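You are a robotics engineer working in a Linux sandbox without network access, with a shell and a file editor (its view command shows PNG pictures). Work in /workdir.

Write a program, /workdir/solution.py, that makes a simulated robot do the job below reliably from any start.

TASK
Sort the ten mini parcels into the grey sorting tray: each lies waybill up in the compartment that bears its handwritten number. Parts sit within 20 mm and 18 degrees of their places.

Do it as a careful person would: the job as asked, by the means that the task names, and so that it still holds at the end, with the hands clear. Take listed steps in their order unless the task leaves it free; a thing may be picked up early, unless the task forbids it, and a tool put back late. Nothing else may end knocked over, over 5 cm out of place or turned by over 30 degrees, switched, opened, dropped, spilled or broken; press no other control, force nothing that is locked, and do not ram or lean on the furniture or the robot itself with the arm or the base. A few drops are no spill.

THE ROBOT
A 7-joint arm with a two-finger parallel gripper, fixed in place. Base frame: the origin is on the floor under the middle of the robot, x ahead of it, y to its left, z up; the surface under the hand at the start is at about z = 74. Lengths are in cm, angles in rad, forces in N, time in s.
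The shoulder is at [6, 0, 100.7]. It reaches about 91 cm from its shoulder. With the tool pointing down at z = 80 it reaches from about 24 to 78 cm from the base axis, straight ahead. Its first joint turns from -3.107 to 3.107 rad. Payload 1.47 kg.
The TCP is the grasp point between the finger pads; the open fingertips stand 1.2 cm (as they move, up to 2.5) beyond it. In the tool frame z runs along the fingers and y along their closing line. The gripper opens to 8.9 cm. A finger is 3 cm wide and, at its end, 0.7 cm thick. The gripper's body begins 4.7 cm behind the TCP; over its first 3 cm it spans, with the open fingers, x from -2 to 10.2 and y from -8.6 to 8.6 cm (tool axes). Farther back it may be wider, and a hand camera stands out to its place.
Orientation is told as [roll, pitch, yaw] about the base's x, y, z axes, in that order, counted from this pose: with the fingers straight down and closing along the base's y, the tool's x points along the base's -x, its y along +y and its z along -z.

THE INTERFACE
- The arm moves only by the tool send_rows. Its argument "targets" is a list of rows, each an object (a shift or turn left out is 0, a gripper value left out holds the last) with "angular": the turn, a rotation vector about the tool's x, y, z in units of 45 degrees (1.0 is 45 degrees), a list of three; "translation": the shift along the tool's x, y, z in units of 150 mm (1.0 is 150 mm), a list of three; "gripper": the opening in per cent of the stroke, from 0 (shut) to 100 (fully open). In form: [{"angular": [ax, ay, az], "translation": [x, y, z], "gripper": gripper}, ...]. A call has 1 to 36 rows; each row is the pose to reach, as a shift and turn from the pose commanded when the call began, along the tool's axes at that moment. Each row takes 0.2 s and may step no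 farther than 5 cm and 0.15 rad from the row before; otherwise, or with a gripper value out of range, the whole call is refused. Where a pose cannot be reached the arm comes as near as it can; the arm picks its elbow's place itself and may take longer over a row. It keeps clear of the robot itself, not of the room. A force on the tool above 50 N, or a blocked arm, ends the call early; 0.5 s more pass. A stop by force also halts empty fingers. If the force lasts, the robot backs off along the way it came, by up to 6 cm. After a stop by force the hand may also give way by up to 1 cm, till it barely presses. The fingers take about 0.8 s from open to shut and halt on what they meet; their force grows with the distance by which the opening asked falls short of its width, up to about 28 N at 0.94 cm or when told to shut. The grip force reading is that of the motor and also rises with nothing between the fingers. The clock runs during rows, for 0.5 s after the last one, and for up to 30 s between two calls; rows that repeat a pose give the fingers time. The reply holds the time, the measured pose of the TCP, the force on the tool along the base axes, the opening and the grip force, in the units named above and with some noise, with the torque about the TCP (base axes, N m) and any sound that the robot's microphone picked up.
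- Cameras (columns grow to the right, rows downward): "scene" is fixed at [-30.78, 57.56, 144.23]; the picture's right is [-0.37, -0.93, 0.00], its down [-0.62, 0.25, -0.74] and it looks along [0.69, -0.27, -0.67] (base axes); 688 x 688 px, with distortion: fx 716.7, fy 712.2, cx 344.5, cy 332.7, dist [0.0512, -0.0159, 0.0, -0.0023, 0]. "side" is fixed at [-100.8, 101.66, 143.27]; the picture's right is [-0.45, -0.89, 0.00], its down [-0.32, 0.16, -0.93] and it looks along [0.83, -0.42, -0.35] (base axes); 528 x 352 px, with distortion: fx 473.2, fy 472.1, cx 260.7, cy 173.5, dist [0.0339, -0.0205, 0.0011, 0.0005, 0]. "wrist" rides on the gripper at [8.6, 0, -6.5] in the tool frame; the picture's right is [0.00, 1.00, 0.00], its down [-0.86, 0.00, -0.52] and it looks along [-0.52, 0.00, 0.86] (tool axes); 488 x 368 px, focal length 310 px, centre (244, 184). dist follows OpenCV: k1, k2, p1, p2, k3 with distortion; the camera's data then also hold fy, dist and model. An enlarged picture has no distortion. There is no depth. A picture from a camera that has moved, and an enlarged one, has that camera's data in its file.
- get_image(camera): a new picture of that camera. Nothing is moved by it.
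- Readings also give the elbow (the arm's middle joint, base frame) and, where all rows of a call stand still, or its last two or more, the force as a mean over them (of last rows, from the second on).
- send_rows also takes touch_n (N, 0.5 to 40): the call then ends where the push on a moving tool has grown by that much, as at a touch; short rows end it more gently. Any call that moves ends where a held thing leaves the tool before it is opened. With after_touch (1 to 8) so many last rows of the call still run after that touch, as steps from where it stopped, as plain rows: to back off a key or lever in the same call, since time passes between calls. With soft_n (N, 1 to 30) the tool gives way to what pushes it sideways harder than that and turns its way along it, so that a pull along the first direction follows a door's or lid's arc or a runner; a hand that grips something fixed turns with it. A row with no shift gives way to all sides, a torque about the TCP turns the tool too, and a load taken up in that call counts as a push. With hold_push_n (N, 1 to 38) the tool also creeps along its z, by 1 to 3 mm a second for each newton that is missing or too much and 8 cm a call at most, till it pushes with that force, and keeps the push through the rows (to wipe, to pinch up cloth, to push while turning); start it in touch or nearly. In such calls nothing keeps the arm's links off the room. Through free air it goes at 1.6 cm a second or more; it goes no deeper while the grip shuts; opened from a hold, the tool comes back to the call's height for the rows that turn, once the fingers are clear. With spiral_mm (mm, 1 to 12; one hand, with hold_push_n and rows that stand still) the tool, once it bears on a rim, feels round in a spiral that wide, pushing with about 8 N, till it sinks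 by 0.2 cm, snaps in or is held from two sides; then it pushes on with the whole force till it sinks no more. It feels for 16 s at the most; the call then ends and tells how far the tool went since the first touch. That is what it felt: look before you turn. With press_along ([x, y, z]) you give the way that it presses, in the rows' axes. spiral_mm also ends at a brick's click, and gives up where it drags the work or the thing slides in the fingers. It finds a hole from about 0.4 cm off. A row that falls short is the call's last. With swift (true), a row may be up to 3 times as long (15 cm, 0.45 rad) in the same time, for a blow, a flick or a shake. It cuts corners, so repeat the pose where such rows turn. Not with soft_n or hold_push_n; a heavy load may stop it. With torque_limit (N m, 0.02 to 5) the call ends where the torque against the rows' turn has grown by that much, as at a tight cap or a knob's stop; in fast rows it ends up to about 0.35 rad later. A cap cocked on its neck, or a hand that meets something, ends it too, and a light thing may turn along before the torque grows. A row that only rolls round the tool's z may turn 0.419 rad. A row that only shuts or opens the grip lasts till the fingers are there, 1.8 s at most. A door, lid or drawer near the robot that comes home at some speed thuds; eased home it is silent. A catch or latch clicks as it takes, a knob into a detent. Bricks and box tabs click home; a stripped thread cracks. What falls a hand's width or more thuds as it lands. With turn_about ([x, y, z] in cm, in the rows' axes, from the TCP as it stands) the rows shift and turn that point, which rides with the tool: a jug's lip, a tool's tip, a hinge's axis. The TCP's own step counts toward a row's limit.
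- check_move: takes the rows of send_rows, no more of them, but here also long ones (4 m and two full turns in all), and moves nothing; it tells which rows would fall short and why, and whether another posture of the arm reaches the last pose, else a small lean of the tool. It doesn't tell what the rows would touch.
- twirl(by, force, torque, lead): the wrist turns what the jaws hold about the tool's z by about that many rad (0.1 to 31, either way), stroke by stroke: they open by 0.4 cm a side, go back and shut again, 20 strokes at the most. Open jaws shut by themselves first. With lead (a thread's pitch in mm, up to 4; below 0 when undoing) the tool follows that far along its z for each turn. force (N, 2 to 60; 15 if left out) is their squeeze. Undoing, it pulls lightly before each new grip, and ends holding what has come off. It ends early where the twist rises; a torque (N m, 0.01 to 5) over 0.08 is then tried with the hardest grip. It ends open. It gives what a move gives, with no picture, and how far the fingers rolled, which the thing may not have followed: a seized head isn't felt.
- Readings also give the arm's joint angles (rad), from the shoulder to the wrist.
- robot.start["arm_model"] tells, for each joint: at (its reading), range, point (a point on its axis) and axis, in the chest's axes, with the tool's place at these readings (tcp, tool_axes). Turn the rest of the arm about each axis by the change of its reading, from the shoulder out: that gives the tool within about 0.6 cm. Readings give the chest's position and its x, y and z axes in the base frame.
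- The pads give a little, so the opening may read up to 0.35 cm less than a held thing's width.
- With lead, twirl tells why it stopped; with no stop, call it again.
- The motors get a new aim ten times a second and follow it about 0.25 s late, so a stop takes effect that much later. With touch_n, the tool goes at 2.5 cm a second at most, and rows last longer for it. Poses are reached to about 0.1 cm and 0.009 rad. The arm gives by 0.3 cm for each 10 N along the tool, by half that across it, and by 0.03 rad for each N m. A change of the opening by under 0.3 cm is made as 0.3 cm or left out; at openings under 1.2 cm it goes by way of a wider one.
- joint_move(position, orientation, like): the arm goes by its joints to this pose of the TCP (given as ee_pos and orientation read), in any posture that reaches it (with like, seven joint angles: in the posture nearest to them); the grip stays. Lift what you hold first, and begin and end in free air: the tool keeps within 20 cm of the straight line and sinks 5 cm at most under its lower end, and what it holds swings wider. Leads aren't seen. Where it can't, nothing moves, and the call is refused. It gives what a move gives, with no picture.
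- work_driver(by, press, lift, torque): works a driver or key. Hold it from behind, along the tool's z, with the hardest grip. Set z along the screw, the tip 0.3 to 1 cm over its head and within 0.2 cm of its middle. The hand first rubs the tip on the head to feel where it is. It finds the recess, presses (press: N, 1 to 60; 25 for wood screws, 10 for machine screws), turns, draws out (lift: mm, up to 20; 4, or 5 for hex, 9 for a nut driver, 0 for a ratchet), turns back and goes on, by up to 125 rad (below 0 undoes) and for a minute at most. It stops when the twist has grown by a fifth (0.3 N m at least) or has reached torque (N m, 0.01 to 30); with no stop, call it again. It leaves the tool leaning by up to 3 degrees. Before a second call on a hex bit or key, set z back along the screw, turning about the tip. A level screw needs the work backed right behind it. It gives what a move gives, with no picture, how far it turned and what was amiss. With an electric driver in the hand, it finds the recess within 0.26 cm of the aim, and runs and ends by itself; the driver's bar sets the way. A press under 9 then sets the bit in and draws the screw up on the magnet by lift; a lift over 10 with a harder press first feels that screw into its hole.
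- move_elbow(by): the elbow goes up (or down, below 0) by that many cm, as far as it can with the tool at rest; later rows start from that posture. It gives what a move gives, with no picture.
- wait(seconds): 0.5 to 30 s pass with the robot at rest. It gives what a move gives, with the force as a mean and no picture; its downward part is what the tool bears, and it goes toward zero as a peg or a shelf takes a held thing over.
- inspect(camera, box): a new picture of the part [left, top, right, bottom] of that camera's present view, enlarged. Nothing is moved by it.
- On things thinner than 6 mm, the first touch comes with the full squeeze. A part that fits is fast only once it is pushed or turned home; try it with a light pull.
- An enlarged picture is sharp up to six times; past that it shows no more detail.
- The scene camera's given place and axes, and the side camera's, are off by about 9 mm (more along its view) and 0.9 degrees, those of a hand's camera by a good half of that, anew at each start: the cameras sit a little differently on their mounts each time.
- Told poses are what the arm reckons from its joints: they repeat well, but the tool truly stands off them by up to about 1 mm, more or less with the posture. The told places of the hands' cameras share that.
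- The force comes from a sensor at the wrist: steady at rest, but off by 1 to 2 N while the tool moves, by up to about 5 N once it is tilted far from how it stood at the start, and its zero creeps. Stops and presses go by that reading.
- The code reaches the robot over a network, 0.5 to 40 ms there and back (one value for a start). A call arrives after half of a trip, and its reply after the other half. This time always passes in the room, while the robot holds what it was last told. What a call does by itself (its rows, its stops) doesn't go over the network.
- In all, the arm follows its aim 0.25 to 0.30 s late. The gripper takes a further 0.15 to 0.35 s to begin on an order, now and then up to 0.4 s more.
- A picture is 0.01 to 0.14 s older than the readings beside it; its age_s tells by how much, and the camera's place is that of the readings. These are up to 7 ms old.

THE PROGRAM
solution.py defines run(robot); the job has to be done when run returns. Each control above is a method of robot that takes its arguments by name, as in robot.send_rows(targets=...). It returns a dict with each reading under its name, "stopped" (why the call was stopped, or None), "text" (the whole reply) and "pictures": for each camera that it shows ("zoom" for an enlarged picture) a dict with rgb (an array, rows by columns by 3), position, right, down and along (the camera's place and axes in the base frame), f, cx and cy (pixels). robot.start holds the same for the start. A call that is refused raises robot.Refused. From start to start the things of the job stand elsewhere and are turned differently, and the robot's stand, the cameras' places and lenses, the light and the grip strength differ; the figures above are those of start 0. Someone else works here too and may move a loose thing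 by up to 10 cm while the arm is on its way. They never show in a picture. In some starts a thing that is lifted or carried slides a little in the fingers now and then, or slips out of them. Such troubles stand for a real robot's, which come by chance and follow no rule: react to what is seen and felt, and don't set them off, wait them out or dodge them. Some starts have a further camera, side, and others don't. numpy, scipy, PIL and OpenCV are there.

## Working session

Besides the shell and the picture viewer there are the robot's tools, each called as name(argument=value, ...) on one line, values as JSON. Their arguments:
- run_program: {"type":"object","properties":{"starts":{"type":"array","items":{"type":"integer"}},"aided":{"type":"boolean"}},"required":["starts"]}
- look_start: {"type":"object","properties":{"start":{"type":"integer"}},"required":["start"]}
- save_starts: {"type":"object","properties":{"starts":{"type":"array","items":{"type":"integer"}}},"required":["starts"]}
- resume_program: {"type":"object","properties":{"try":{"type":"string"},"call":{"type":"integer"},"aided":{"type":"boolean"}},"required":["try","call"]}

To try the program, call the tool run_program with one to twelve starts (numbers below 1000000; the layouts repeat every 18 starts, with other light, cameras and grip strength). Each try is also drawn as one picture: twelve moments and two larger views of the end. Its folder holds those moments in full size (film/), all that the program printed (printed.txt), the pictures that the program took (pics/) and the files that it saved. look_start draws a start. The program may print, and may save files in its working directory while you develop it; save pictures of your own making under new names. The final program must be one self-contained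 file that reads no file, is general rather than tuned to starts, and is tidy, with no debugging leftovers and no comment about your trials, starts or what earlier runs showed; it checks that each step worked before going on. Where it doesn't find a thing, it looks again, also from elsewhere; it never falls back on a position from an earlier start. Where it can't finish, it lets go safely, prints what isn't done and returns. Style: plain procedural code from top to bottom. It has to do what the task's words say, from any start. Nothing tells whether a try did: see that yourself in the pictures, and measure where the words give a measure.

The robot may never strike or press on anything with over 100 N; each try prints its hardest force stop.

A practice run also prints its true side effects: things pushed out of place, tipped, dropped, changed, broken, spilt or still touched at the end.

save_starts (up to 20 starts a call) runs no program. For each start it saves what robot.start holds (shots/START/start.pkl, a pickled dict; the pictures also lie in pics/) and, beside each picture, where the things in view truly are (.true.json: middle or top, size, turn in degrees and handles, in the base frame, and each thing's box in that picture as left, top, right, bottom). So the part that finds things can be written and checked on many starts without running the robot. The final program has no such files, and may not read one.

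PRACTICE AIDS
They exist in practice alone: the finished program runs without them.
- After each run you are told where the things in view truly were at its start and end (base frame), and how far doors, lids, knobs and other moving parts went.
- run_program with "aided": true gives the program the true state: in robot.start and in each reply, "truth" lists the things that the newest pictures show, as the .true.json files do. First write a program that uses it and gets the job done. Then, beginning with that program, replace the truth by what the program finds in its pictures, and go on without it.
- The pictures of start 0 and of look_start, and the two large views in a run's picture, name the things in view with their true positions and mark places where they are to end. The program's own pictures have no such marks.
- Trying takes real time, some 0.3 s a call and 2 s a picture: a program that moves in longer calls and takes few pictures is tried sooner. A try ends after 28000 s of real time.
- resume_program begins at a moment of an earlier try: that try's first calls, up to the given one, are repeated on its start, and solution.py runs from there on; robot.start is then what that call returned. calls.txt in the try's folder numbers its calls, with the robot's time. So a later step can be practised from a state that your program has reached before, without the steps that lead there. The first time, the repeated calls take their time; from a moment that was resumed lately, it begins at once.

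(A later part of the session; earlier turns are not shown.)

```bash
cd /workdir && ls runs | tail -30 && cat runs/012_start7/log.txt | tail -60
```

```text
005_start14
006_start0
006_start1
006_start12
006_start14
006_start2
006_start6
007_start14
007_start2
008_start14
009_start0
009_start1
009_start2
009_start3
009_start4
009_start5
010_start3
011_start3
012_start10
012_start11
012_start12
012_start13
012_start15
012_start16
012_start17
012_start3
012_start6
012_start7
012_start8
012_start9
[  788 c514]   refit 1 views good 46 share 1.00 moved 0.34 0.00 [8.93 4.97 3.53]
[  788 c514] placed #? tb(-33.6,-6.3) z4.46 up[ 1.  0. -0.] size[8.93 4.97 3.53] sorted False 
[  788 c514] STUDY #? tb(-33.6,-6.3) z4.46 up[ 1.  0. -0.] size[8.93 4.97 3.53] n 10
[  795 c521]   refit 3 views good 185 share 0.96 moved 0.27 0.02 [9.01 4.93 3.53]
[  795 c521] study -> #? tb(-33.6,-6.0) z4.50 up[ 1. -0. -0.] size[9.01 4.93 3.53] misfit None
[  798 c521]   plan 0.1s grasps 126 goals 428 tray False -> grasp [-83.   0.  50.] 2.8 open 7.1 cost -1.3 goal [-33.51  -5.98   2.96] up [0. 0. 1.] hand [-144.   -0.  -40.] level 3.0
[  807 c526]   refit 1 views good 58 share 0.91 moved 0.11 0.01 [9.01 4.93 3.53]
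[  810 c529]   refit 1 views good 23 share 0.85 moved 0.14 0.02 [9.01 4.93 3.53]
[  813 c531]   squeeze True steps 1 gap 4.87 of 4.93 asked 4.65 F 7.5
[  827 c536]   lowered True dz 0.10 touch F 7.5 [ 0.95  0.98 -0.27  1.18  0.29  1.71  0.02]
[  829 c539]   refit 1 views good 37 share 0.84 moved 0.29 0.01 [9.01 4.93 3.53]
[  829 c539] placed #? tb(-33.8,-5.9) z1.77 up[0. 0. 1.] size[9.01 4.93 3.53] sorted False 
[  829 c539] STUDY #? tb(-33.8,-5.9) z1.77 up[0. 0. 1.] size[9.01 4.93 3.53] n 10
[  837 c546]   refit 3 views good 165 share 0.86 moved 0.21 0.00 [9.07 5.   3.45]
[  837 c547] study -> #85 tb(-33.6,-5.9) z1.72 up[-0. -0.  1.] size[9.07 5.   3.45] misfit [0.11 0.19]
[  840 c547]   plan 0.3s grasps 130 goals 330 tray True -> grasp [-144.    0.    0.] 1.3 open 7.2 cost -1.2 goal [12.63 -8.66  3.22] up [-0.  0.  1.] hand [-176.   -0.   -0.] level 6.0
[  844 c550]   refit 1 views good 101 share 0.94 moved 0.09 0.01 [9.07 5.   3.45]
[  846 c553]   refit 1 views good 98 share 0.91 moved 0.08 0.01 [9.07 5.   3.45]
[  849 c556]   squeeze True steps 2 gap 4.87 of 5.00 asked 4.42 F 15.3
[  859 c559]   hold shift [-0.16 -0.04  0.15] turn [-0.5  0.1 -0.3] gap 4.87 fit 77 0.89
[  866 c562]   lowered True dz -0.06 touch F 15.5 [ 0.31  0.01 -0.57  2.63  0.04  0.5  -0.35]
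[  869 c565]   refit 1 views good 104 share 0.96 moved 0.15 0.02 [9.07 5.   3.45]
[  869 c565] placed #85 tb(12.5,-8.6) z2.08 up[0.   0.01 1.  ] size[9.07 5.   3.45] sorted True [-0.09 -0.09  1.78]
[  869 c565] STUDY #76 tb(45.7,0.5) z1.77 up[0. 0. 1.] size[9.25 5.41 3.55] n 10
[  879 c574]   refit 3 views good 303 share 0.94 moved 0.03 0.01 [9.25 5.41 3.55]
[  879 c574] study -> #76 tb(45.7,0.5) z1.77 up[ 0. -0.  1.] size[9.25 5.41 3.55] misfit [0.06 0.18]
[  882 c574]   plan 2.8s grasps 34 goals 330 tray True -> None
[  885 c574]   plan 2.3s grasps 34 goals 394 tray False -> None
[  885 c574] TROUBLE a parcel can't be taken where it lies
[  885 c574] STUDY #76 tb(45.7,0.5) z1.77 up[ 0. -0.  1.] size[9.25 5.41 3.55] n 10
[  894 c583]   refit 3 views good 288 share 0.89 moved 0.05 0.00 [9.25 5.41 3.55]
[  894 c583] study -> #76 tb(45.7,0.5) z1.77 up[-0. -0.  1.] size[9.25 5.41 3.55] misfit [0.06 0.18]
[  897 c583]   plan 2.7s grasps 34 goals 330 tray True -> None
[  900 c583]   plan 2.3s grasps 34 goals 394 tray False -> None
[  900 c583] TROUBLE a parcel can't be taken where it lies
[  900 c583] STUDY #76 tb(45.7,0.5) z1.77 up[-0. -0.  1.] size[9.25 5.41 3.55] n 10
[  913 c592]   refit 3 views good 308 share 0.95 moved 0.03 0.00 [9.25 5.41 3.55]
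[  913 c592] study -> #76 tb(45.7,0.5) z1.77 up[-0. -0.  1.] size[9.25 5.41 3.55] misfit [0.06 0.18]
[  917 c592]   plan 2.7s grasps 34 goals 330 tray True -> None
[  920 c592]   plan 2.3s grasps 34 goals 394 tray False -> None
[  920 c592] TROUBLE a parcel can't be taken where it lies
[  920 c592] STUDY #76 tb(45.7,0.5) z1.77 up[-0. -0.  1.] size[9.25 5.41 3.55] n 10
[  932 c601]   refit 3 views good 294 share 0.91 moved 0.05 0.00 [9.25 5.41 3.55]
[  932 c601] study -> #76 tb(45.7,0.5) z1.77 up[-0. -0.  1.] size[9.25 5.41 3.55] misfit [0.06 0.18]
[  935 c601]   plan 2.6s grasps 34 goals 330 tray True -> None
[  938 c601]   plan 2.3s grasps 34 goals 394 tray False -> None
[  938 c601] TROUBLE a parcel can't be taken where it lies
[  938 c601] STUDY #76 tb(45.7,0.5) z1.77 up[-0. -0.  1.] size[9.25 5.41 3.55] n 10
[  950 c610]   refit 3 views good 304 share 0.94 moved 0.05 0.00 [9.25 5.41 3.55]
[  950 c610] study -> #76 tb(45.7,0.5) z1.77 up[-0. -0.  1.] size[9.25 5.41 3.55] misfit [0.06 0.18]
[  953 c610]   plan 2.7s grasps 34 goals 330 tray True -> None
[  956 c610]   plan 2.4s grasps 34 goals 394 tray False -> None
[  956 c610] TROUBLE a parcel can't be taken where it lies
[  956 c610] STUDY #76 tb(45.7,0.5) z1.77 up[-0. -0.  1.] size[9.25 5.41 3.55] n 10
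[  968 c619]   refit 3 views good 304 share 0.94 moved 0.05 0.00 [9.25 5.41 3.55]
[  968 c619] study -> #76 tb(45.7,0.5) z1.77 up[-0. -0.  1.] size[9.25 5.41 3.55] misfit [0.06 0.18]
[  971 c619]   plan 2.7s grasps 34 goals 330 tray True -> None
[  974 c619]   plan 2.4s grasps 34 goals 394 tray False -> None
[  974 c619] TROUBLE a parcel can't be taken where it lies
[  974 c619] END
```

```bash
cd /workdir && cat dev/p1_head.py dev/p2_arm.py
```

```text
"""Sort ten mini parcels into the tray: waybill up, each on its handwritten number.

Lengths are in cm, angles in rad. A pose is a 4 x 4 matrix in the base frame. A box has a
pose (of its middle) and a size; a parcel's x is its length and its z leaves the waybill.
All that is known of the robot and the room is kept in one record, s.
"""
import contextlib
import itertools
from types import SimpleNamespace as Record

import cv2
import numpy as np
from scipy import interpolate, ndimage, optimize
from scipy.spatial.transform import Rotation

TABLE_Z = 74.0                            # nominal; measured on the tray's foot
TRAY_SIZE = np.array([36.3, 24.1, 1.9])
TRAY_SHEET = 0.3                          # thickness of its floor and walls
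COLUMNS, ROWS = 5, 2
PARCEL_COUNT = 10
SMALLEST, LARGEST = np.array([8.2, 4.5, 3.0]), np.array([11.2, 6.0, 5.1])
ROUNDING = 0.15                           # a parcel's edges lie this far inside its faces
STROKE = 8.9
CAMERA_MAST = np.array([-12.0, 12.0])     # on the robot's own stand
UP = np.array([0.0, 0.0, 1.0])
TOOL_DOWN = np.diag([-1.0, 1.0, -1.0])
CORNERS = np.array(list(itertools.product((-0.5, 0.5), repeat=3)))


class Trouble(Exception):
    """A step did not work out; the text tells which."""


# ---------------------------------------------------------------- geometry

def frame(axes=np.eye(3), origin=(0, 0, 0)):
    axes, origin = np.asarray(axes, float), np.asarray(origin, float)
    pose = np.zeros(np.broadcast_shapes(axes.shape[:-2], origin.shape[:-1]) + (4, 4))
    pose[..., :3, :3], pose[..., :3, 3], pose[..., 3, 3] = axes, origin, 1
    return pose


def turn(vector):
    return Rotation.from_rotvec(vector).as_matrix()


def nudge(step):
    """The pose for a shift and a rotation vector, given as six numbers."""
    return frame(turn(step[3:6]), step[:3])


def raised(pose, height):
    return frame(origin=height * UP) @ pose


def placed(pose, points):
    return points @ np.swapaxes(pose[..., :3, :3], -1, -2) + pose[..., None, :3, 3]


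def local(pose, points):
    return (points - pose[:3, 3]) @ pose[:3, :3]


def unit(vector):
    return vector / np.maximum(np.linalg.norm(vector, axis=-1, keepdims=True), 1e-9)


def wrapped(angle):
    return (angle + np.pi) % (2 * np.pi) - np.pi


def make_box(pose, size):
    return Record(pose=np.array(pose, float), size=np.array(size, float))


def corners(box):
    return placed(box.pose, CORNERS * box.size)


def half_height(poses, size):
    """How far boxes in these poses reach below their middles."""
    return (np.abs(poses[..., 2, :3]) * size).sum(-1) / 2


def box_distance(box, points):
    """Signed distance of points from a box."""
    over = np.abs(local(box.pose, points)) - box.size / 2
    return np.linalg.norm(np.maximum(over, 0), axis=-1) + np.minimum(over.max(-1), 0)


def apart(a, b):
    """Distance and angle between two poses."""
    return (np.linalg.norm(a[:3, 3] - b[:3, 3]),
            Rotation.from_matrix(a[:3, :3].T @ b[:3, :3]).magnitude())


# ---------------------------------------------------------------- the arm's model

def read_arm(start):
    model = start["arm_model"]
    chest = frame(np.transpose(start["chest axes"]), start["chest position"])
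    axes = unit(np.array(model["axis"]) @ chest[:3, :3].T)
    tool = frame(Rotation.from_matrix(np.transpose(model["tool_axes"])).as_matrix(), model["tcp"])
    low, high = np.transpose(model["range"])
    return Record(at=np.array(model["at"]), low=low, high=high, axes=axes, tool=chest @ tool,
                  points=placed(chest, np.array(model["point"])),
                  cross=np.array([np.cross(np.eye(3), axis) for axis in axes]))


def forward(arm, joints):
    """Tool poses, joint places and joint axes for rows of joint angles."""
    rot, shift = np.tile(np.eye(3), (len(joints), 1, 1)), 0
    angles = (joints - arm.at).T[:, :, None, None]
    points, axes = [], []
    for point, axis, cross, angle in zip(arm.points, arm.axes, arm.cross, angles):
        points.append(rot @ point + shift)
        axes.append(rot @ axis)
        rot = rot @ (np.eye(3) + np.sin(angle) * cross + (1 - np.cos(angle)) * (cross @ cross))
        shift = points[-1] - rot @ point
    return frame(rot, shift) @ arm.tool, np.stack(points, 1), np.stack(axes, 1)


def solve(arm, joints, goals, steps):
    """Reach the goals with the least joint motion, as the arm does; also tells which got there."""
    for step in range(steps + 1):
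        tool, points, axes = forward(arm, joints)
        twist = Rotation.from_matrix(goals[:, :3, :3] @ tool[:, :3, :3].transpose(0, 2, 1))
        error = np.hstack([(goals - tool)[:, :3, 3] / 30, twist.as_rotvec()])
        if step == steps:
            return joints, np.abs(error).max(1) < 0.004
        lever = np.cross(axes, tool[:, None, :3, 3] - points) / 30
        columns = np.concatenate([lever, axes], 2)
        for _ in range(2):
            normal = columns.transpose(0, 2, 1) @ columns + 2e-4 * np.eye(6)
            change = (columns @ np.linalg.solve(normal, error[..., None]))[..., 0]
            change *= 0.5 / np.maximum(np.abs(change).max(1, keepdims=True), 0.5)
            stuck = ((joints >= arm.high) & (change > 0)) | ((joints <= arm.low) & (change < 0))
            if not stuck.any():
                break
            columns = columns * ~stuck[..., None]
        joints = np.clip(joints + change, arm.low, arm.high)


def postures(arm, goals):
    """Elbow-up postures for the goals: which goal each is for, and its joint angles."""
    if not len(goals):
        return np.zeros(0, int), np.zeros((0, 7))
    wrist = goals[:, :3, 3] - 24 * goals[:, :3, 2] - arm.points[0]
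    bearing = np.arctan2(wrist[:, 1], wrist[:, 0])
    roll = wrapped(bearing - np.arctan2(goals[:, 0, 1], -goals[:, 1, 1]))
    seeds = np.tile([0, 0.2, 0, 1.8, 0, 1.1, 0], (len(goals), 1))
    seeds[:, 0], seeds[:, 6] = bearing, roll
    seam = np.flatnonzero(np.abs(roll) > 2.4)
    other = seeds[seam].copy()
    other[:, 6] -= 2 * np.pi * np.sign(roll[seam])
    which = np.r_[np.arange(len(goals)), seam]
    seeds = np.clip(np.vstack([seeds, other]), arm.low, arm.high)
    for _ in range(4):
        seeds = solve(arm, seeds, goals[which], 3)[0]
        seeds[:, 0] += 0.6 * seeds[:, 2] * np.cos(seeds[:, 1])
        seeds[:, 2] *= 0.4
    joints, reached = solve(arm, seeds, goals[which], 12)
    reached &= strain(arm, joints) < 2.5
    return which[reached], joints[reached]


def strain(arm, joints):
    """How awkward a posture is: elbow out, arm stretched, wrist bent back or a joint near its end."""
    room = np.minimum(joints - arm.low, arm.high - joints)
    return (2 * np.abs(np.sin(joints[..., 1]) * np.sin(joints[..., 2]))
            + np.maximum(0.8 - joints[..., 3], 0) * 10 + np.maximum(0.2 - joints[..., 5], 0) * 3
            + np.maximum(0.25 - room, 0).sum(-1) * 3)


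def fingertip(gap):
    """How far the fingertips stand beyond the TCP."""
    return np.interp(gap, [3.7, 5.3, 6.4, 7.7, STROKE], [2.5, 2.3, 2.1, 1.7, 1.2])


def hand_balls(gap):
    """The hand as balls (x, y, z, radius) in the tool frame, the fingers' ones first."""
    y, tip = gap / 2, fingertip(gap)
    half = [(x, y + 0.35, tip - z, 0.35) for x in (-1.25, 0, 1.25) for z in (0.35, 1.5, 2.6, 3.7)]
    half += [(0, y + 0.7, tip - z, 0.6) for z in (1.4, 2.5, 3.6)]
    elbow = np.array([0, 4.9 + 0.33 * gap, tip - 6.2 - 0.2 * gap, 0.9])
    knuckle = np.array([0, y + 1.0, tip - 4.6, 0.9])
    half += [knuckle + (elbow - knuckle) * k for k in (0, 0.33, 0.67, 1)]
    half += [(0, 3.0, -7.0, 2.3), (0, 2.5, -10.5, 3.0), (0, 1.5, -14, 3.8)]
    middle = [(0, 0, -7.0, 2.4), (0, 0, -17, 5.0), (0, 0, -22, 4.5), (0, 0, -26, 4.5),
              (-3.9, 0, -9.2, 2.2), (-3.9, 0, -11, 2.2), (8.8, 0, -7.4, 2.5), (6.0, 0, -11, 1.5)]
    return np.vstack([half, np.array(half) * [1, -1, 1, 1], middle])


def arm_balls(arm, joints):
    """Tool poses, and the arm's links as ball middles and radii."""
    tool, points, axes = forward(arm, joints)
    elbow, wrist = points[:, 3], points[:, 4]
    middles = [(points[:, 1] + points[:, 2]) / 2, points[:, 2], elbow, wrist - 26 * axes[:, 4],
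               wrist - 17 * axes[:, 4], wrist - 9 * axes[:, 4], wrist + 2.5 * axes[:, 5],
               wrist - 2.5 * axes[:, 5], (wrist + points[:, 6]) / 2 - 4 * axes[:, 6]]
    return tool, np.stack(middles, 1), np.array([6.5, 7, 7, 6, 6, 6, 5.5, 5.5, 5])


def room_clearance(s, middles, radii, boxes):
    """Least distance, up to 3, of each set of balls from the table, the walls and the boxes.

    All sides of the table but the robot's count as walls."""
    x, y, z = np.moveaxis(local(s.table.pose, middles), -1, 0)
    length, depth, thickness = s.table.size
    free = np.minimum(length / 2 - np.abs(x), depth / 2 - y) - s.doubt
    free = np.minimum(free, z - thickness / 2)
    for box in boxes:
        low, high = corners(box).min(0) - 3, corners(box).max(0) + 3
        near = middles[..., 2] - radii < high[2]
        for k in range(2):
            near &= (middles[..., k] + radii > low[k]) & (middles[..., k] - radii < high[k])
        free[near] = np.minimum(free[near], box_distance(box, middles[near]))
    return np.minimum((free - radii).min(-1), 3.0)


def hand_clearance(s, tools, gap, boxes):
    balls = hand_balls(gap)
    return room_clearance(s, placed(tools, balls[:, :3]), balls[:, 3], boxes)


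def arm_clearance(s, joints, boxes):
    """Least distance of the links from the room, and of links and hand from the robot's stand."""
    tool, middles, radii = arm_balls(s.arm, joints)
    mast = np.linalg.norm(middles[..., :2] - CAMERA_MAST, axis=-1) - radii - 3.5
    balls = hand_balls(STROKE)
    ends = np.concatenate([placed(tool, balls[:, :3]), middles[:, 5:]], 1)
    reach = np.linalg.norm(ends[..., :2] - s.arm.points[0, :2], axis=-1)
    column = reach - np.r_[balls[:, 3], radii[5:]] - 9
    return np.minimum.reduce([room_clearance(s, middles, radii, boxes), mast.min(1), column.min(1)])


def obstacles(s, but=None):
    return [box for box in [s.tray] + s.parcels if box is not None and box is not but]
```

```bash
cd /workdir && cat dev/p7_plan.py
```

```text
# ---------------------------------------------------------------- planning a pick and a place

HOVER = 9.0                               # the hand starts and ends a grasp this far back


def setbacks(s, parcel):
    """How often a step went wrong with a parcel at this place."""
    return sum(np.linalg.norm(spot - parcel.pose[:3, 3]) < 3 for spot in s.setbacks)


def backed(tools, distance):
    return tools @ frame(origin=-distance * UP)


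def withdrawn(tools, distance):
    """Tool poses drawn upward out of a grasp, with the pads kept in their planes."""
    y = tools[..., :3, 1]
    return frame(origin=distance * unit(UP - y[..., 2:] * y)) @ tools


def tilt_cost(upward):
    """The cost of a tool's lean from the vertical, from the upward part of its z."""
    lean = np.arccos(np.clip(-upward, -1, 1))
    return np.where(lean < 1.12, 0.8 * lean + lean ** 2, np.inf)


def grasp_poses(size, pose, axis, sign, lean, roll, offset, depth):
    """Tool poses that close along an axis of a parcel. The tool leans about that axis and rolls
    about its own x; it aims offset along the parcel, with the fingertips depth into it."""
    y = sign[:, None] * pose[:3, axis]
    z = unit(y[:, 2:] * y - UP)
    axes = np.stack([np.cross(y, z), y, z], 2) @ turn(lean[:, None] * [0, 1, 0])
    aim, back = offset[:, None] * [1.0, 0, 0], -axes[:, :, 2] @ pose[:3, :3]
    entry = ((size / 2 - np.sign(back) * aim) / (np.abs(back) + 1e-9)).min(1)
    pads = frame(axes, placed(pose, aim + back * (entry - depth / 2)[:, None]))
    tip = (depth / 2 - fingertip(size[axis]))[:, None] * UP
    return pads @ frame(turn(roll[:, None] * [1, 0, 0])) @ frame(origin=tip), pads @ frame(origin=tip)


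def grasp_options(s, parcel, leans):
    """The grasps of a parcel that are clear of everything and within reach."""
    boxes, options = obstacles(s), []
    grid = np.array(list(itertools.product((-1, 1), np.radians(leans), np.radians([0, -5, 5, -10, 10, -16, 16, -23, 23]),
                                           (0, -1.2, 1.2, -2.4, 2.4), (3.4, 2.8, 2.3, 1.9, 1.6, 1.3))))
    sign, lean, roll, offset, depth = grid.T
    for axis, (spare, extra) in itertools.product((1, 2), ((2.2, 0), (3.3, 0.3), (1.0, 1.0))):
        if abs(parcel.pose[2, axis]) > 0.72:
            continue
        opening = min(parcel.size[axis] + spare, STROKE)
        tools, squared = grasp_poses(parcel.size, parcel.pose, axis, sign, lean, roll, offset, depth)
        room = hand_clearance(s, tools, opening, boxes)
        cost = (extra + 0.3 * np.abs(offset) - 2 * np.log(depth) + 8 * np.abs(roll) + tilt_cost(tools[:, 2, 2])
                + 0.6 * (lean < -0.3) - np.minimum(room, 0.7))
        good = np.flatnonzero((room > 0.2) & np.isfinite(cost))
        for gap, distance in ((opening, 3), (opening, HOVER), (parcel.size[axis], 0)):
            others = boxes if distance else obstacles(s, parcel)
            good = good[hand_clearance(s, backed(tools[good], distance), gap, others) > 0.2]
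        which, joints = postures(s.arm, tools[good])
        if not len(which):
            continue
        which = good[which]
        hover, reached = solve(s.arm, joints, backed(tools[which], HOVER), 5)
        reached &= (strain(s.arm, hover) < 2.5) & (arm_clearance(s, joints, boxes) > 1.5)
        reached &= arm_clearance(s, hover, boxes) > 1.5
        holds = np.linalg.inv(squared) @ parcel.pose
        total = cost[which] + strain(s.arm, joints)
        options += [Record(tool=tools[k], joints=joints[n], hover=hover[n], hold=holds[k], cost=total[n],
                           width=parcel.size[axis], opening=opening,
                           kind=(axis, sign[k], lean[k], depth[k], joints[n, 6] > 0))
                    for n, k in enumerate(which) if reached[n]]
    cheapest = {}
    for option in sorted(options, key=lambda option: option.cost):
        cheapest.setdefault(option.kind, option)
    for option in cheapest.values():
        option.cost += s.chance.uniform(0, 0.7 * setbacks(s, parcel))
    return list(cheapest.values())


def tray_goals(s, parcel):
    """Poses in which to let a parcel go in its compartment: flat, or tipped about a long edge
    to keep the hand off a wall."""
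    floor, (_, width, height) = compartments(s)[parcel.place], parcel.size
    slack = max(((TRAY_SIZE[0] - TRAY_SHEET) / COLUMNS - TRAY_SHEET - width) / 2 - 0.3, 0)
    goals = []
    for way, roll, shift, lift in itertools.product((0, np.pi), np.radians([0, 7, -7, 12, -12, 17, -17, 21, -21, 25, -25]),
                                                    (0, -0.5, 0.5, -1, 1), (0, 0.4, 0.9)):
        edge = np.array([0, -np.sign(roll) * width / 2, 0])
        pose = (floor @ frame(turn([roll, 0, 0]), edge + [0, shift * min(slack, 0.6), lift])
                @ frame(turn(way * UP), height / 2 * UP - edge))
        goals.append((pose, 10 * abs(roll) + 0.5 * abs(shift) + 1.5 * lift))
    return Record(poses=np.array([g[0] for g in goals]), costs=np.array([g[1] for g in goals]),
                  in_tray=True)


def table_goals(s, parcel, ups):
    """Free places on the table for a parcel with one of these of its axes upward, from which
    its next step can be taken."""
    boxes, poses, costs = obstacles(s, parcel), [], []
    length, depth, _ = s.table.size
    spots = table_grid(s, 0, 3.5).reshape(-1, 3)
    x, y, _ = local(s.table.pose, spots).T
    room = np.min([box_distance(box, spots + UP) for box in boxes]
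                  + [length / 2 - np.abs(x) - 3, depth / 2 - np.abs(y) - 3], 0)
    reach = np.linalg.norm(spots[:, :2] - s.arm.points[0, :2], axis=1)
    worth = (0.02 * np.linalg.norm(spots - parcel.pose[:3, 3], axis=1) - 0.2 * np.minimum(room, 11)
             + 0.06 * np.maximum(np.abs(reach - 48) - 8, 0))
    best = [k for k in np.argsort(worth) if room[k] > 4][:36]
    for up in ups:
        side = np.roll(np.abs(up), 1)
        rest = np.array([side, np.cross(up, side), up], float)
        axes = turn(np.arange(12)[:, None] * np.pi / 6 * UP) @ s.table.pose[:3, :3] @ rest
        middles = spots[best] + half_height(rest, parcel.size) * UP
        found = frame(axes, middles[:, None]).reshape(-1, 4, 4)
        free = room_clearance(s, raised_skin(found, parcel.size), 0, boxes) > 1.5
        ready = np.zeros(len(found), bool)
        for axis, hold in next_holds(parcel.size, rest):
            tools = found @ hold
            open_gap = parcel.size[axis] + 2.2
            good = np.flatnonzero(free & ~ready & (hand_clearance(s, tools, open_gap, boxes) > 0.5)
                                  & (hand_clearance(s, backed(tools, HOVER), open_gap, boxes) > 2))
            which, joints = postures(s.arm, tools[good])
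            if len(which):
                hover, reached = solve(s.arm, joints, backed(tools[good[which]], HOVER), 5)
                reached &= np.maximum(strain(s.arm, joints), strain(s.arm, hover)) < 1
                reached &= np.minimum(arm_clearance(s, joints, boxes), arm_clearance(s, hover, boxes)) > 2.5
                ready[good[which[reached]]] = True
        poses.append(found[free])
        costs.append((np.repeat(worth[best], 12) + 4 * ~ready)[free])
    return Record(poses=np.concatenate(poses), costs=np.concatenate(costs), in_tray=False)


def skin(size):
    """Points all over a box."""
    shares = itertools.product(np.linspace(-0.5, 0.5, 5), (-0.5, 0, 0.5), (-0.5, 0.5))
    return np.array(list(shares)) * size


def raised_skin(poses, size):
    """The points of boxes that rest on the table, lifted to the height of the tray's rim."""
    points = placed(poses, skin(size))
    points[..., 2] = np.maximum(points[..., 2], points[..., 2].min(initial=1e3) + TRAY_SIZE[2])
    return points


def next_holds(size, rest):
    """Closing axes and tool poses, in a parcel's frame, that would serve its next step."""
    up = rest[2]
    if up[2] > 0.5:
        axis, sign, lean = 1, [-1, 1], [0, 0]
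    elif abs(up[0]) > 0.5:
        axis, sign, lean = 1, [-1, -1, 1, 1], [-0.7, 0.9, -0.7, 0.9]
    else:
        axis, sign, lean = 1 if abs(up[2]) > 0.5 else 2, [-1, 1], [0.8, 0.8]
    none = np.zeros(len(sign))
    tools = grasp_poses(size, frame(rest), axis, np.array(sign), np.array(lean, float), none, none,
                        none + 2.4)[0]
    holds = np.linalg.inv(frame(rest)) @ tools
    return [(axis, hold) for hold in holds if abs(up[0]) < 0.5 or hold[2, 2] < 0]


def find_route(s, parcel, grasp, goal):
    """Tool poses that carry a held parcel from where it is to above a goal pose of the tool: as
    low, as short and as little over other things as will do. None if there is no such way."""
    boxes, share = obstacles(s, parcel), np.linspace(0, 1, 41)
    ends = np.array([grasp.tool, goal])
    start, end = ends @ grasp.hold
    first, last = Rotation.from_matrix(ends[:, :3, :3] @ TOOL_DOWN).as_euler("ZXY")
    change = wrapped(last - first)
    bearings = np.arctan2(*(ends[:, :2, 3] - s.arm.points[0, :2]).T[::-1])
    swings = [swing for swing in change[0] + 2 * np.pi * np.array([-1, 0, 1])
              if abs(grasp.joints[6] + wrapped(np.diff(bearings)[0]) - swing) < 3.9]
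    vias = np.vstack([(start + end)[:3, 3] / 2, table_grid(s, 0, 8)[1:, 1:].reshape(-1, 3) - 0.0])
    timings = [(2 * share, share),
               (np.interp(share, [0, 0.33, 0.67, 1], [0, 1, 1, 2]), np.clip(3 * share - 1, 0, 1))]
    bottoms = [pose[2, 3] - half_height(pose, parcel.size) - s.floor for pose in (start, end)]
    levels = [level for level in (3.0, 6.3, 9.0, 12.5, 17.0) if level > max(bottoms[1] + 1.5, bottoms[0] - 1)]
    ways = []
    for via, (along, turned) in itertools.product(vias, timings):
        line = np.transpose([np.interp(along, [0, 1, 2], [start[k, 3], via[k], end[k, 3]]) for k in (0, 1)])
        points = np.c_[line, 0 * share + s.floor + 1]
        x, y, _ = local(s.table.pose, points).T
        edge = np.minimum(y + s.table.size[1] / 2, s.table.size[0] / 2 - np.abs(x))
        over = sum(box_distance(box, points) < 3 for box in boxes)
        steps = np.linalg.norm(np.diff(line, axis=0), axis=1)
        cost = steps @ (0.02 + 0.04 * over + 0.05 * np.maximum(8 - edge, 0))[1:] + 0.1 * (turned[1] == 0)
        ways += [(cost + 0.2 * level + 0.1 * abs(swing), line, turned, level, swing)
                 for level in levels for swing in swings]
    ways.sort(key=lambda way: way[0])
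    tight = hand_clearance(s, ends, grasp.width, boxes) - 0.15
    needed = np.minimum(np.minimum(tight[0] + 8 * share, tight[1] + 8 * (1 - share)), 0.9)
    for k in range(0, min(len(ways), 600), 30):
        costs, lines, turned, level, swing = (np.array(part) for part in zip(*ways[k:k + 30]))
        angles = first + turned[..., None] * np.c_[swing, np.tile(change[1:], (len(swing), 1))][:, None]
        axes = Rotation.from_euler("ZXY", angles.reshape(-1, 3)).as_matrix() @ TOOL_DOWN
        axes = axes.reshape(len(swing), -1, 3, 3) @ grasp.hold[:3, :3]
        heights = s.floor + level[:, None] + half_height(axes, parcel.size)
        carried = frame(axes, np.dstack([lines, heights]))
        paths = carried @ np.linalg.inv(grasp.hold)
        room = np.minimum(hand_clearance(s, paths, grasp.width, boxes),
                          room_clearance(s, placed(carried, skin(parcel.size)), 0, boxes))
        clear = (room >= needed).all(1)
        if not clear.any():
            continue
        paths, worst = paths[clear], 0
        joints = np.tile(grasp.joints, (len(paths), 1))
        for tools in [*paths.transpose(1, 0, 2, 3), np.tile(goal, (len(paths), 1, 1))]:
            joints, reached = solve(s.arm, joints, tools, 3)
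            reached &= arm_clearance(s, joints, boxes) > 1
            worst = np.maximum(worst, np.where(reached, strain(s.arm, joints), np.inf))
        if worst.min() < 2.7:
            return paths[np.argmin(costs[clear] + np.where(worst < 2.7, worst, np.inf))]
    return None


def plan_carry(s, parcel, grasps, goals):
    """The best of the grasps and goals that go together, with the route between; or None."""
    if not grasps or not len(goals.poses):
        return None
    boxes = obstacles(s, parcel)
    tools = goals.poses[None] @ np.linalg.inv([grasp.hold for grasp in grasps])[:, None]
    swing = 1 - np.einsum("gi,gki->gk", [grasp.tool[:3, 1] for grasp in grasps], tools[..., :3, 1])
    costs = (np.array([grasp.cost for grasp in grasps])[:, None] + goals.costs
             + tilt_cost(tools[..., 2, 2]) + 0.15 * swing)
    order = np.argsort(costs, axis=None)[:min(np.isfinite(costs).sum(), 20000)]
    tried = []
    for batch in np.array_split(order, len(order) // 500 + 1):
        g, k = np.unravel_index(batch, costs.shape)
        room = np.zeros(len(g))
        for width in {grasp.width for grasp in grasps}:
            same = np.array([grasps[n].width == width for n in g], bool)
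            room[same] = hand_clearance(s, tools[g, k][same], width + (0.3 if goals.in_tray else 1.6), boxes)
        good = np.flatnonzero(room > (0.08 if goals.in_tray else 0.4))
        which, joints = postures(s.arm, tools[g, k][good])
        if not len(which):
            continue
        which = good[which]
        total = costs[g, k][which] + strain(s.arm, joints) - 2 * np.minimum(room[which], 0.5)
        above, reached = solve(s.arm, joints, withdrawn(tools[g, k][which], HOVER), 5)
        tight = np.minimum(arm_clearance(s, joints, boxes), arm_clearance(s, above, boxes)) < 1.5
        total[tight | ~reached] = np.inf
        for n in np.argsort(total)[:np.isfinite(total).sum()]:
            grasp, tool = grasps[g[which[n]]], tools[g[which[n]], k[which[n]]]
            if any(apart(grasp.tool, a)[1] < 0.15 and apart(tool, b)[1] < 0.15 and apart(tool, b)[0] < 8
                   and abs(grasp.joints[6] - roll) < 1 for a, b, roll in tried):
                continue
            route = find_route(s, parcel, grasp, tool)
            if route is not None:
                return Record(grasp=grasp, goals=goals, goal=goals.poses[k[which[n]]], route=route)
            tried.append((grasp.tool, tool, grasp.joints[6]))
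            if len(tried) == 10:
                return None
    return None


def upward_axis(pose):
    """The axis of a box that points most nearly up, in its own frame."""
    axis = np.argmax(np.abs(pose[2, :3]))
    return np.eye(3)[axis] * np.sign(pose[2, axis])


def plan_step(s, parcel):
    """A parcel's next step: into the tray if its waybill is up, from its end onto its back, and
    from any other side onto its end. Failing that, to a roomier place as it lies."""
    up, upright = upward_axis(parcel.pose), range(-30, 31, 10)
    plan = None
    if up[2] > 0.5:
        if parcel.place is not None and compartment_is_free(s, parcel):
            plan = plan_carry(s, parcel, grasp_options(s, parcel, upright), tray_goals(s, parcel))
    elif on_table(s, parcel):
        ups = [UP] if abs(up[0]) > 0.5 else [[1, 0, 0], [-1, 0, 0]]
        grasps = grasp_options(s, parcel, [-60, -50, -40, -30, 30, 40, 50, 60])
        plan = plan_carry(s, parcel, grasps, table_goals(s, parcel, ups))
    return plan or plan_carry(s, parcel, grasp_options(s, parcel, upright), table_goals(s, parcel, [up]))


def compartment_is_free(s, parcel):
    space = make_box(raised(compartments(s)[parcel.place], 4), [11, 6, 8])
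    return all(box_distance(space, placed(other.pose, skin(other.size))).min() > 0
               for other in s.parcels if other is not parcel)
```

```bash
cd /workdir && cat dev/p8_act.py
```

```text
# ---------------------------------------------------------------- looking

def look_over(s, stations):
    """Views of the table; a station is a target and an eye, each as x, y in the table's frame."""
    views = []
    for target, eye in stations:
        eyes = [[eye[0] * k, eye[1] - back, height] for k, back, height in
                ((1, 0, 36), (0.85, 4, 34), (1, -6, 34), (0.6, 8, 32))]
        if aim_camera(s, placed(s.table.pose, np.array([[*target, 1]]))[0], placed(s.table.pose, np.array(eyes))):
            note(s, s.robot.wait(seconds=0.5))
            views.append(s.robot.get_image(camera="wrist")["pictures"]["wrist"])
    return views


def survey(s):
    """Pictures of the whole table, from other places each time."""
    s.surveys += 1
    rng, end = np.random.default_rng(s.surveys), s.table.size[0] / 2
    stations = [((end - 12, 6), (end - 16, 4)), ((end - 12, -2), (end - 12, -12)), ((end - 20, 4), (end - 32, -4)),
                ((14, 0), (18, -12)), ((8, 0), (8, 4))]
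    stations = np.array(stations + [((0, 0), (0, -8))] + list(np.array(stations[::-1]) * [-1, 1]), float)
    stations[:, 1] += rng.uniform(-5, 5, (len(stations), 2)) * (s.surveys > 1)
    set_grip(s, STROKE)
    return look_over(s, stations if local(s.table.pose, s.tool[:3, 3])[0] > 0 else stations[::-1])


def look_at(s, spot, sides, distance=24):
    """Views of a spot from the given sides: level directions, as long as the slope wanted."""
    views = []
    for side in sides:
        eyes = [spot + far * unit(UP + k * turn(swing * UP) @ side) for k, swing, far in
                ((1, 0, distance), (0.8, 0.5, distance), (0.8, -0.5, distance), (0.45, 0, distance + 3),
                 (0, 0, distance + 4))]
        inward = unit((s.arm.points[0] - spot) * [1, 1, 0])
        if aim_camera(s, spot, eyes + [spot + (distance + 4) * unit(UP + 0.6 * inward + 0.3 * side)]):
            views.append(snapshot(s))
    return views


def get_bearings(s):
    """Find the table, the tray and its numbers, and the parcels."""
    fixed = [picture for name, picture in s.robot.start["pictures"].items() if name != "wrist"]
    for picture in sorted(fixed, key=lambda picture: -picture["rgb"].size):
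        if s.table is None and colour_cast(picture) is not None:
            s.table = find_table(s, [make_view(picture, colour_cast(picture))])
    if s.table is None:
        raise Trouble("the table was not found")
    pictures = []
    for _ in range(3):
        pictures += survey(s)
        casts = [cast for cast in map(colour_cast, pictures) if cast is not None]
        if not casts:
            continue
        s.cast = np.median(casts, 0)
        s.tray = find_tray(s, [wrist_view(s, picture) for picture in pictures])
        if s.tray is None:
            continue
        x, y, _ = local(s.table.pose, s.tray.pose[:3, 3])
        pictures += look_over(s, [((x, y), (x + side, y - 8)) for side in (-20, 20)])
        views = [wrist_view(s, picture) for picture in pictures]
        if calibrate(s, views) + calibrate(s, views) == 0:
            continue
        s.numbers = read_labels(s, views)
        if s.numbers is not None:
            refit_table(s, views)
            s.doubt = 0.0
            update_parcels(s, views)
            return
    raise Trouble("the tray and its numbers were not found")


def take_stock(s):
    """Look over the whole table again for the tray and the parcels."""
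    views = [wrist_view(s, picture) for picture in survey(s)]
    if any(tray_has_moved(s, view) for view in views):
        tray = find_tray(s, views)
        if tray is None:
            raise Trouble("the tray was not found")
        for parcel in s.parcels:
            if is_sorted(s, parcel):
                parcel.pose = tray.pose @ np.linalg.inv(s.tray.pose) @ parcel.pose
        s.tray = tray
    s.stale = False
    update_parcels(s, views)


def check_tray(s, views):
    if any(tray_has_moved(s, view) for view in views):
        s.stale = True
        raise Trouble("the tray has moved")


def study(s, parcel):
    """Measure a parcel from close by, find its waybill and read it if it is up."""
    spot, up = parcel.pose[:3, 3], upward_axis(parcel.pose)
    across = unit(parcel.pose[:3, 1 if abs(up[2]) > 0.5 else 2] * [1, 1, 0])
    along = np.cross(UP, across)
    sides = [0.7 * across + 0.25 * along, -0.7 * across + 0.25 * along, -0.3 * along]
    if not on_table(s, parcel):
        sides.insert(2, 0.7 * along)
    set_grip(s, STROKE)
    views = look_at(s, spot, sides)
    if len(views) < 2:
        raise Trouble("a parcel could not be looked at")
    check_tray(s, views)
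    marks = [parcel_marks(s, view) for view in views]
    fit = refit_parcel(s, parcel, views, marks, 0.4 if parcel.paper is None else 1e-3)
    parcel.pose, parcel.size = fit.box.pose, fit.box.size
    if fit.share < 0.7 or is_gone(parcel, views, marks):
        s.parcels = [other for other in s.parcels if other is not parcel]
    update_parcels(s, views)
    found = min(s.parcels, key=lambda other: np.linalg.norm(other.pose[:3, 3] - spot), default=None)
    if found is None or np.linalg.norm(found.pose[:3, 3] - spot) > 4:
        s.lost = spot if len(s.parcels) < PARCEL_COUNT else None
        raise Trouble("a parcel is no longer where it was")
    if found.paper is None and turn_z_to_waybill(found, views) and found.pose[2, 2] > 0.7:
        if not read_waybill(s, found, close_up(s, views[-1], found)) and setbacks(s, found) < 2:
            raise Trouble("a waybill could not be read")
    assign_numbers(s)
    return found


# ---------------------------------------------------------------- picking and placing

def lose(s, parcel):
    """Forget a parcel, so that it is searched for round the place where it last was."""
    s.parcels = [other for other in s.parcels if other is not parcel]
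    s.held, s.lost = None, parcel.pose[:3, 3]


def check_hold(s):
    """Make sure that the parcel is still between the fingers."""
    parcel, grasp = s.held
    parcel.pose, grasp.tool, grasp.joints = s.tool @ grasp.hold, s.tool, s.joints
    if not squeeze(s, grasp.width):
        lose(s, parcel)
        raise Trouble("a parcel slipped out of the fingers")


def is_in_place(s, parcel):
    """Whether the hand's camera shows a parcel where it is thought to be."""
    if setbacks(s, parcel) > 1:
        return True
    view = snapshot(s)
    check_tray(s, [view])
    marks = [parcel_marks(s, view)]
    fit = refit_parcel(s, parcel, [view], marks)
    distance, angle = apart(fit.box.pose, parcel.pose)
    return not is_gone(parcel, [view], marks) and (fit.share < 0.7 or (distance < 0.8 and angle < 0.2))


def measure_hold(s):
    """See how a parcel that shows its waybill sits in the fingers; tells whether it has slid."""
    parcel, grasp = s.held
    view = snapshot(s)
    spread = [1.0, 0.05, 0.8, 0.06, 0.12, 0.02] + [1e-3] * 3
    fit = fit_box(parcel, parcel_sights(parcel, [view], [parcel_marks(s, view)]), spread,
                  axes=s.tool[:3, :3], reach=1.5)
    if fit.good < 15 or fit.share < 0.25:
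        raise Trouble("a parcel does not sit in the fingers as it should")
    distance, angle = apart(fit.box.pose, parcel.pose)
    parcel.pose, grasp.hold = fit.box.pose, np.linalg.inv(s.tool) @ fit.box.pose
    check_tray(s, [view])
    return distance > 0.6 or angle > 0.09


def pick(s, parcel, grasp):
    """Take a parcel and lift it just clear."""
    set_grip(s, grasp.opening)
    if not travel(s, grasp.hover):
        raise Trouble("there is no way to a parcel")
    there = (is_in_place(s, parcel) and follow(s, [backed(grasp.tool, 5.5)])
             and follow(s, [grasp.tool], step=0.5, touch_n=6) and is_in_place(s, parcel))
    if there:
        set_grip(s, min(grasp.width + 0.2 + 2 * abs(s.tool[2, 1]), grasp.opening - 0.4))
    if not (there and squeeze(s, grasp.width) and s.gap < grasp.width + 0.8 + 4 * abs(s.tool[2, 1])):
        set_grip(s, grasp.opening)
        follow(s, [backed(grasp.tool, HOVER)], step=1.5)
        lose(s, parcel)
        raise Trouble("a parcel was not where the fingers went for it")
    s.held = parcel, grasp
    follow(s, [raised(s.tool, 2.5)], step=1.0)
    check_hold(s)
    grasp.width = s.gap


def carry(s, route):
    """Take the held parcel along a route; where the arm gets stuck, it goes back."""
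    arrived = follow(s, route, step=2.0)
    check_hold(s)
    if not arrived:
        passed = np.argmin([sum(apart(s.tool, pose)) for pose in route])
        follow(s, route[passed::-1], step=2.0)
        check_hold(s)
        raise Trouble("a parcel could not be carried the way that was planned")


def lower(s, tool, allowance):
    """Let the held parcel down till it touches; if that is too soon, lift it again and tell False."""
    above = raised(tool, s.tool[2, 3] - tool[2, 3])
    if follow(s, [above]) and follow(s, [raised(tool, 0.7)], step=0.45, touch_n=5):
        follow(s, [raised(tool, -0.6)], step=0.12, touch_n=3)
    check_hold(s)
    if s.tool[2, 3] - tool[2, 3] < allowance:
        return True
    follow(s, [above], step=1.0)
    check_hold(s)
    return False


def release(s, spare):
    set_grip(s, s.gap + spare)
    s.held = None
    follow(s, [withdrawn(s.tool, HOVER)], step=1.5)


def place(s, plan):
    """Carry the held parcel to its goal and let it go there."""
    (parcel, grasp), goals = s.held, plan.goals
    for shift in (0, 0, 0.3, -0.3):
        carry(s, plan.route)
        if not (goals.in_tray and measure_hold(s)):
            goal = plan.goal @ frame(origin=[shift * goals.in_tray, 0, 0])
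            if lower(s, goal @ np.linalg.inv(grasp.hold), 0.9 if goals.in_tray else 1.6):
                release(s, 0.7 if goals.in_tray else 1.8)
                parcel.pose = levelled(goal)
                parcel.pose[2, 3] = s.floor + half_height(parcel.pose, parcel.size)
                parcel.pose[2, 3] += goals.in_tray * TRAY_SHEET
                view = snapshot(s)
                fit = refit_parcel(s, parcel, [view], [parcel_marks(s, view)])
                parcel.pose = fit.box.pose if fit.share > 0.6 else parcel.pose
                return
            if not goals.in_tray:
                goals.costs += 5 * (np.linalg.norm((goals.poses - goal)[:, :3, 3], axis=1) < 8)
        plan = plan_carry(s, parcel, [grasp], goals)
        if plan is None:
            break
    raise Trouble("a parcel could not be put where it was meant to go")


def set_aside(s):
    """Put what the hand holds down on the table or, with no way there, on what is below it."""
    parcel, grasp = s.held
    plan = plan_carry(s, parcel, [grasp], table_goals(s, parcel, [upward_axis(parcel.pose)]))
    try:
        if plan is not None:
            place(s, plan)
    finally:
        if s.held is not None:
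            follow(s, [raised(s.tool, s.floor - corners(parcel)[:, 2].min() - 1)], step=0.3, touch_n=4)
            parcel.pose = s.tool @ grasp.hold
            release(s, 1.0)
            lose(s, parcel)


def advance(s, parcel):
    """Take one parcel one step nearer to its compartment."""
    spot = parcel.pose[:3, 3]
    try:
        parcel = study(s, parcel)
        if is_sorted(s, parcel) or must_wait(s, parcel):
            return
        plan = plan_step(s, parcel)
        if plan is None:
            raise Trouble("a parcel can't be taken where it lies")
        pick(s, parcel, plan.grasp)
        place(s, plan)
    except Trouble:
        s.setbacks.append(spot)
        raise


# ---------------------------------------------------------------- the job

def must_wait(s, parcel):
    """Whether a parcel that is ready for the tray should let another go first: the one that takes
    up its compartment, or the neighbour by a wall, for which the hand needs its room."""
    if parcel.place is None or parcel.pose[2, 2] < 0.7 or not on_table(s, parcel) or s.impatient:
        return False
    floors = compartments(s)
    filled = [other.place for other in s.parcels if is_sorted(s, other)]
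    for place, floor in enumerate(floors):
        beside = 1 < np.linalg.norm(floor[:3, 3] - floors[parcel.place][:3, 3]) < 9
        linkage = placed(floor, np.array([[0, -7.8, 8], [0, 7.8, 8]]))
        if beside and place not in filled and room_clearance(s, linkage, 0, []) < 0:
            return True
    return not compartment_is_free(s, parcel)


def next_parcel(s):
    """The parcel to deal with next: strays in the tray, then those that lie waybill up."""
    def rank(parcel):
        up = upward_axis(parcel.pose)
        stage = 0 if not on_table(s, parcel) else 1 if abs(up[0]) > 0.5 else 2 if up[2] > 0.5 else 3
        return (stage + 1.5 * setbacks(s, parcel) + 9 * must_wait(s, parcel)
                + np.linalg.norm(parcel.pose[:3, 3] - s.tool[:3, 3]) / 100)

    s.impatient = False
    parcel = min((parcel for parcel in s.parcels if not is_sorted(s, parcel)), key=rank, default=None)
    s.impatient = parcel is not None and must_wait(s, parcel)
    return parcel


def inspect_tray(s):
    """Look at the full tray; tells whether every parcel lies in it as it should."""
    set_grip(s, STROKE)
    views = []
    for x in (-11, 0, 11):
        spot = placed(s.tray.pose, np.array([[x, 0, 3]]))[0]
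        views += look_at(s, spot, [-0.2 * s.table.pose[:3, 1]], 22)
    check_tray(s, views)
    marks = update_parcels(s, views)
    for parcel in list(s.parcels):
        fit = refit_parcel(s, parcel, views, marks)
        parcel.pose = fit.box.pose
        if fit.good < 20:
            parcel.paper = parcel.misfit = parcel.place = None
    return sum(is_sorted(s, parcel) for parcel in s.parcels) == PARCEL_COUNT


def sort_parcels(s):
    """Work until all is sorted, or until nothing more comes of it; tells whether all is sorted."""
    searches = 0
    for _ in range(90):
        try:
            if s.held is not None:
                set_aside(s)
            if s.lost is not None:
                spot, s.lost = np.r_[s.lost[:2], s.floor + 2], None
                follow(s, [raised(s.tool, 3)])
                set_grip(s, STROKE)
                update_parcels(s, look_at(s, spot, 0.5 * turn(np.arange(3)[:, None] * 2.1 * UP)[:, 0], 28))
            if s.stale or (len(s.parcels) < PARCEL_COUNT and searches < 2):
                take_stock(s)
                searches = searches + 1 if len(s.parcels) < PARCEL_COUNT else 0
                continue
            parcel = next_parcel(s)
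            if parcel is None:
                if len(s.parcels) < PARCEL_COUNT:
                    return False
                if inspect_tray(s):
                    return True
            elif setbacks(s, parcel) > 6:
                return False
            else:
                advance(s, parcel)
        except Trouble as trouble:
            print(f"Trying again: {trouble}.")
    return False


def run(robot):
    s = Record(robot=robot, arm=read_arm(robot.start), digits=digit_samples(), floor=TABLE_Z, table=None,
               tray=None, numbers=None, parcels=[], correction=np.eye(4), doubt=2.0, chance=np.random.default_rng(0), held=None,
               lost=None, stale=False, impatient=False, surveys=0, setbacks=[])
    note(s, robot.start)
    s.mount = np.linalg.inv(s.tool) @ camera_pose(robot.start["pictures"]["wrist"])
    try:
        get_bearings(s)
        if sort_parcels(s):
            print("All ten parcels lie waybill up in their compartments.")
            return
    except Trouble as trouble:
        print(f"Stopped: {trouble}.")
    if s.held is not None:
        with contextlib.suppress(Trouble):
            set_aside(s)
    filled = [parcel.place for parcel in s.parcels if is_sorted(s, parcel)]
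    missing = [number for place, number in enumerate(s.numbers or []) if place not in filled]
    print("Not done: no parcel is sorted." if not filled else f"Not done: the parcels numbered {missing}.")
```

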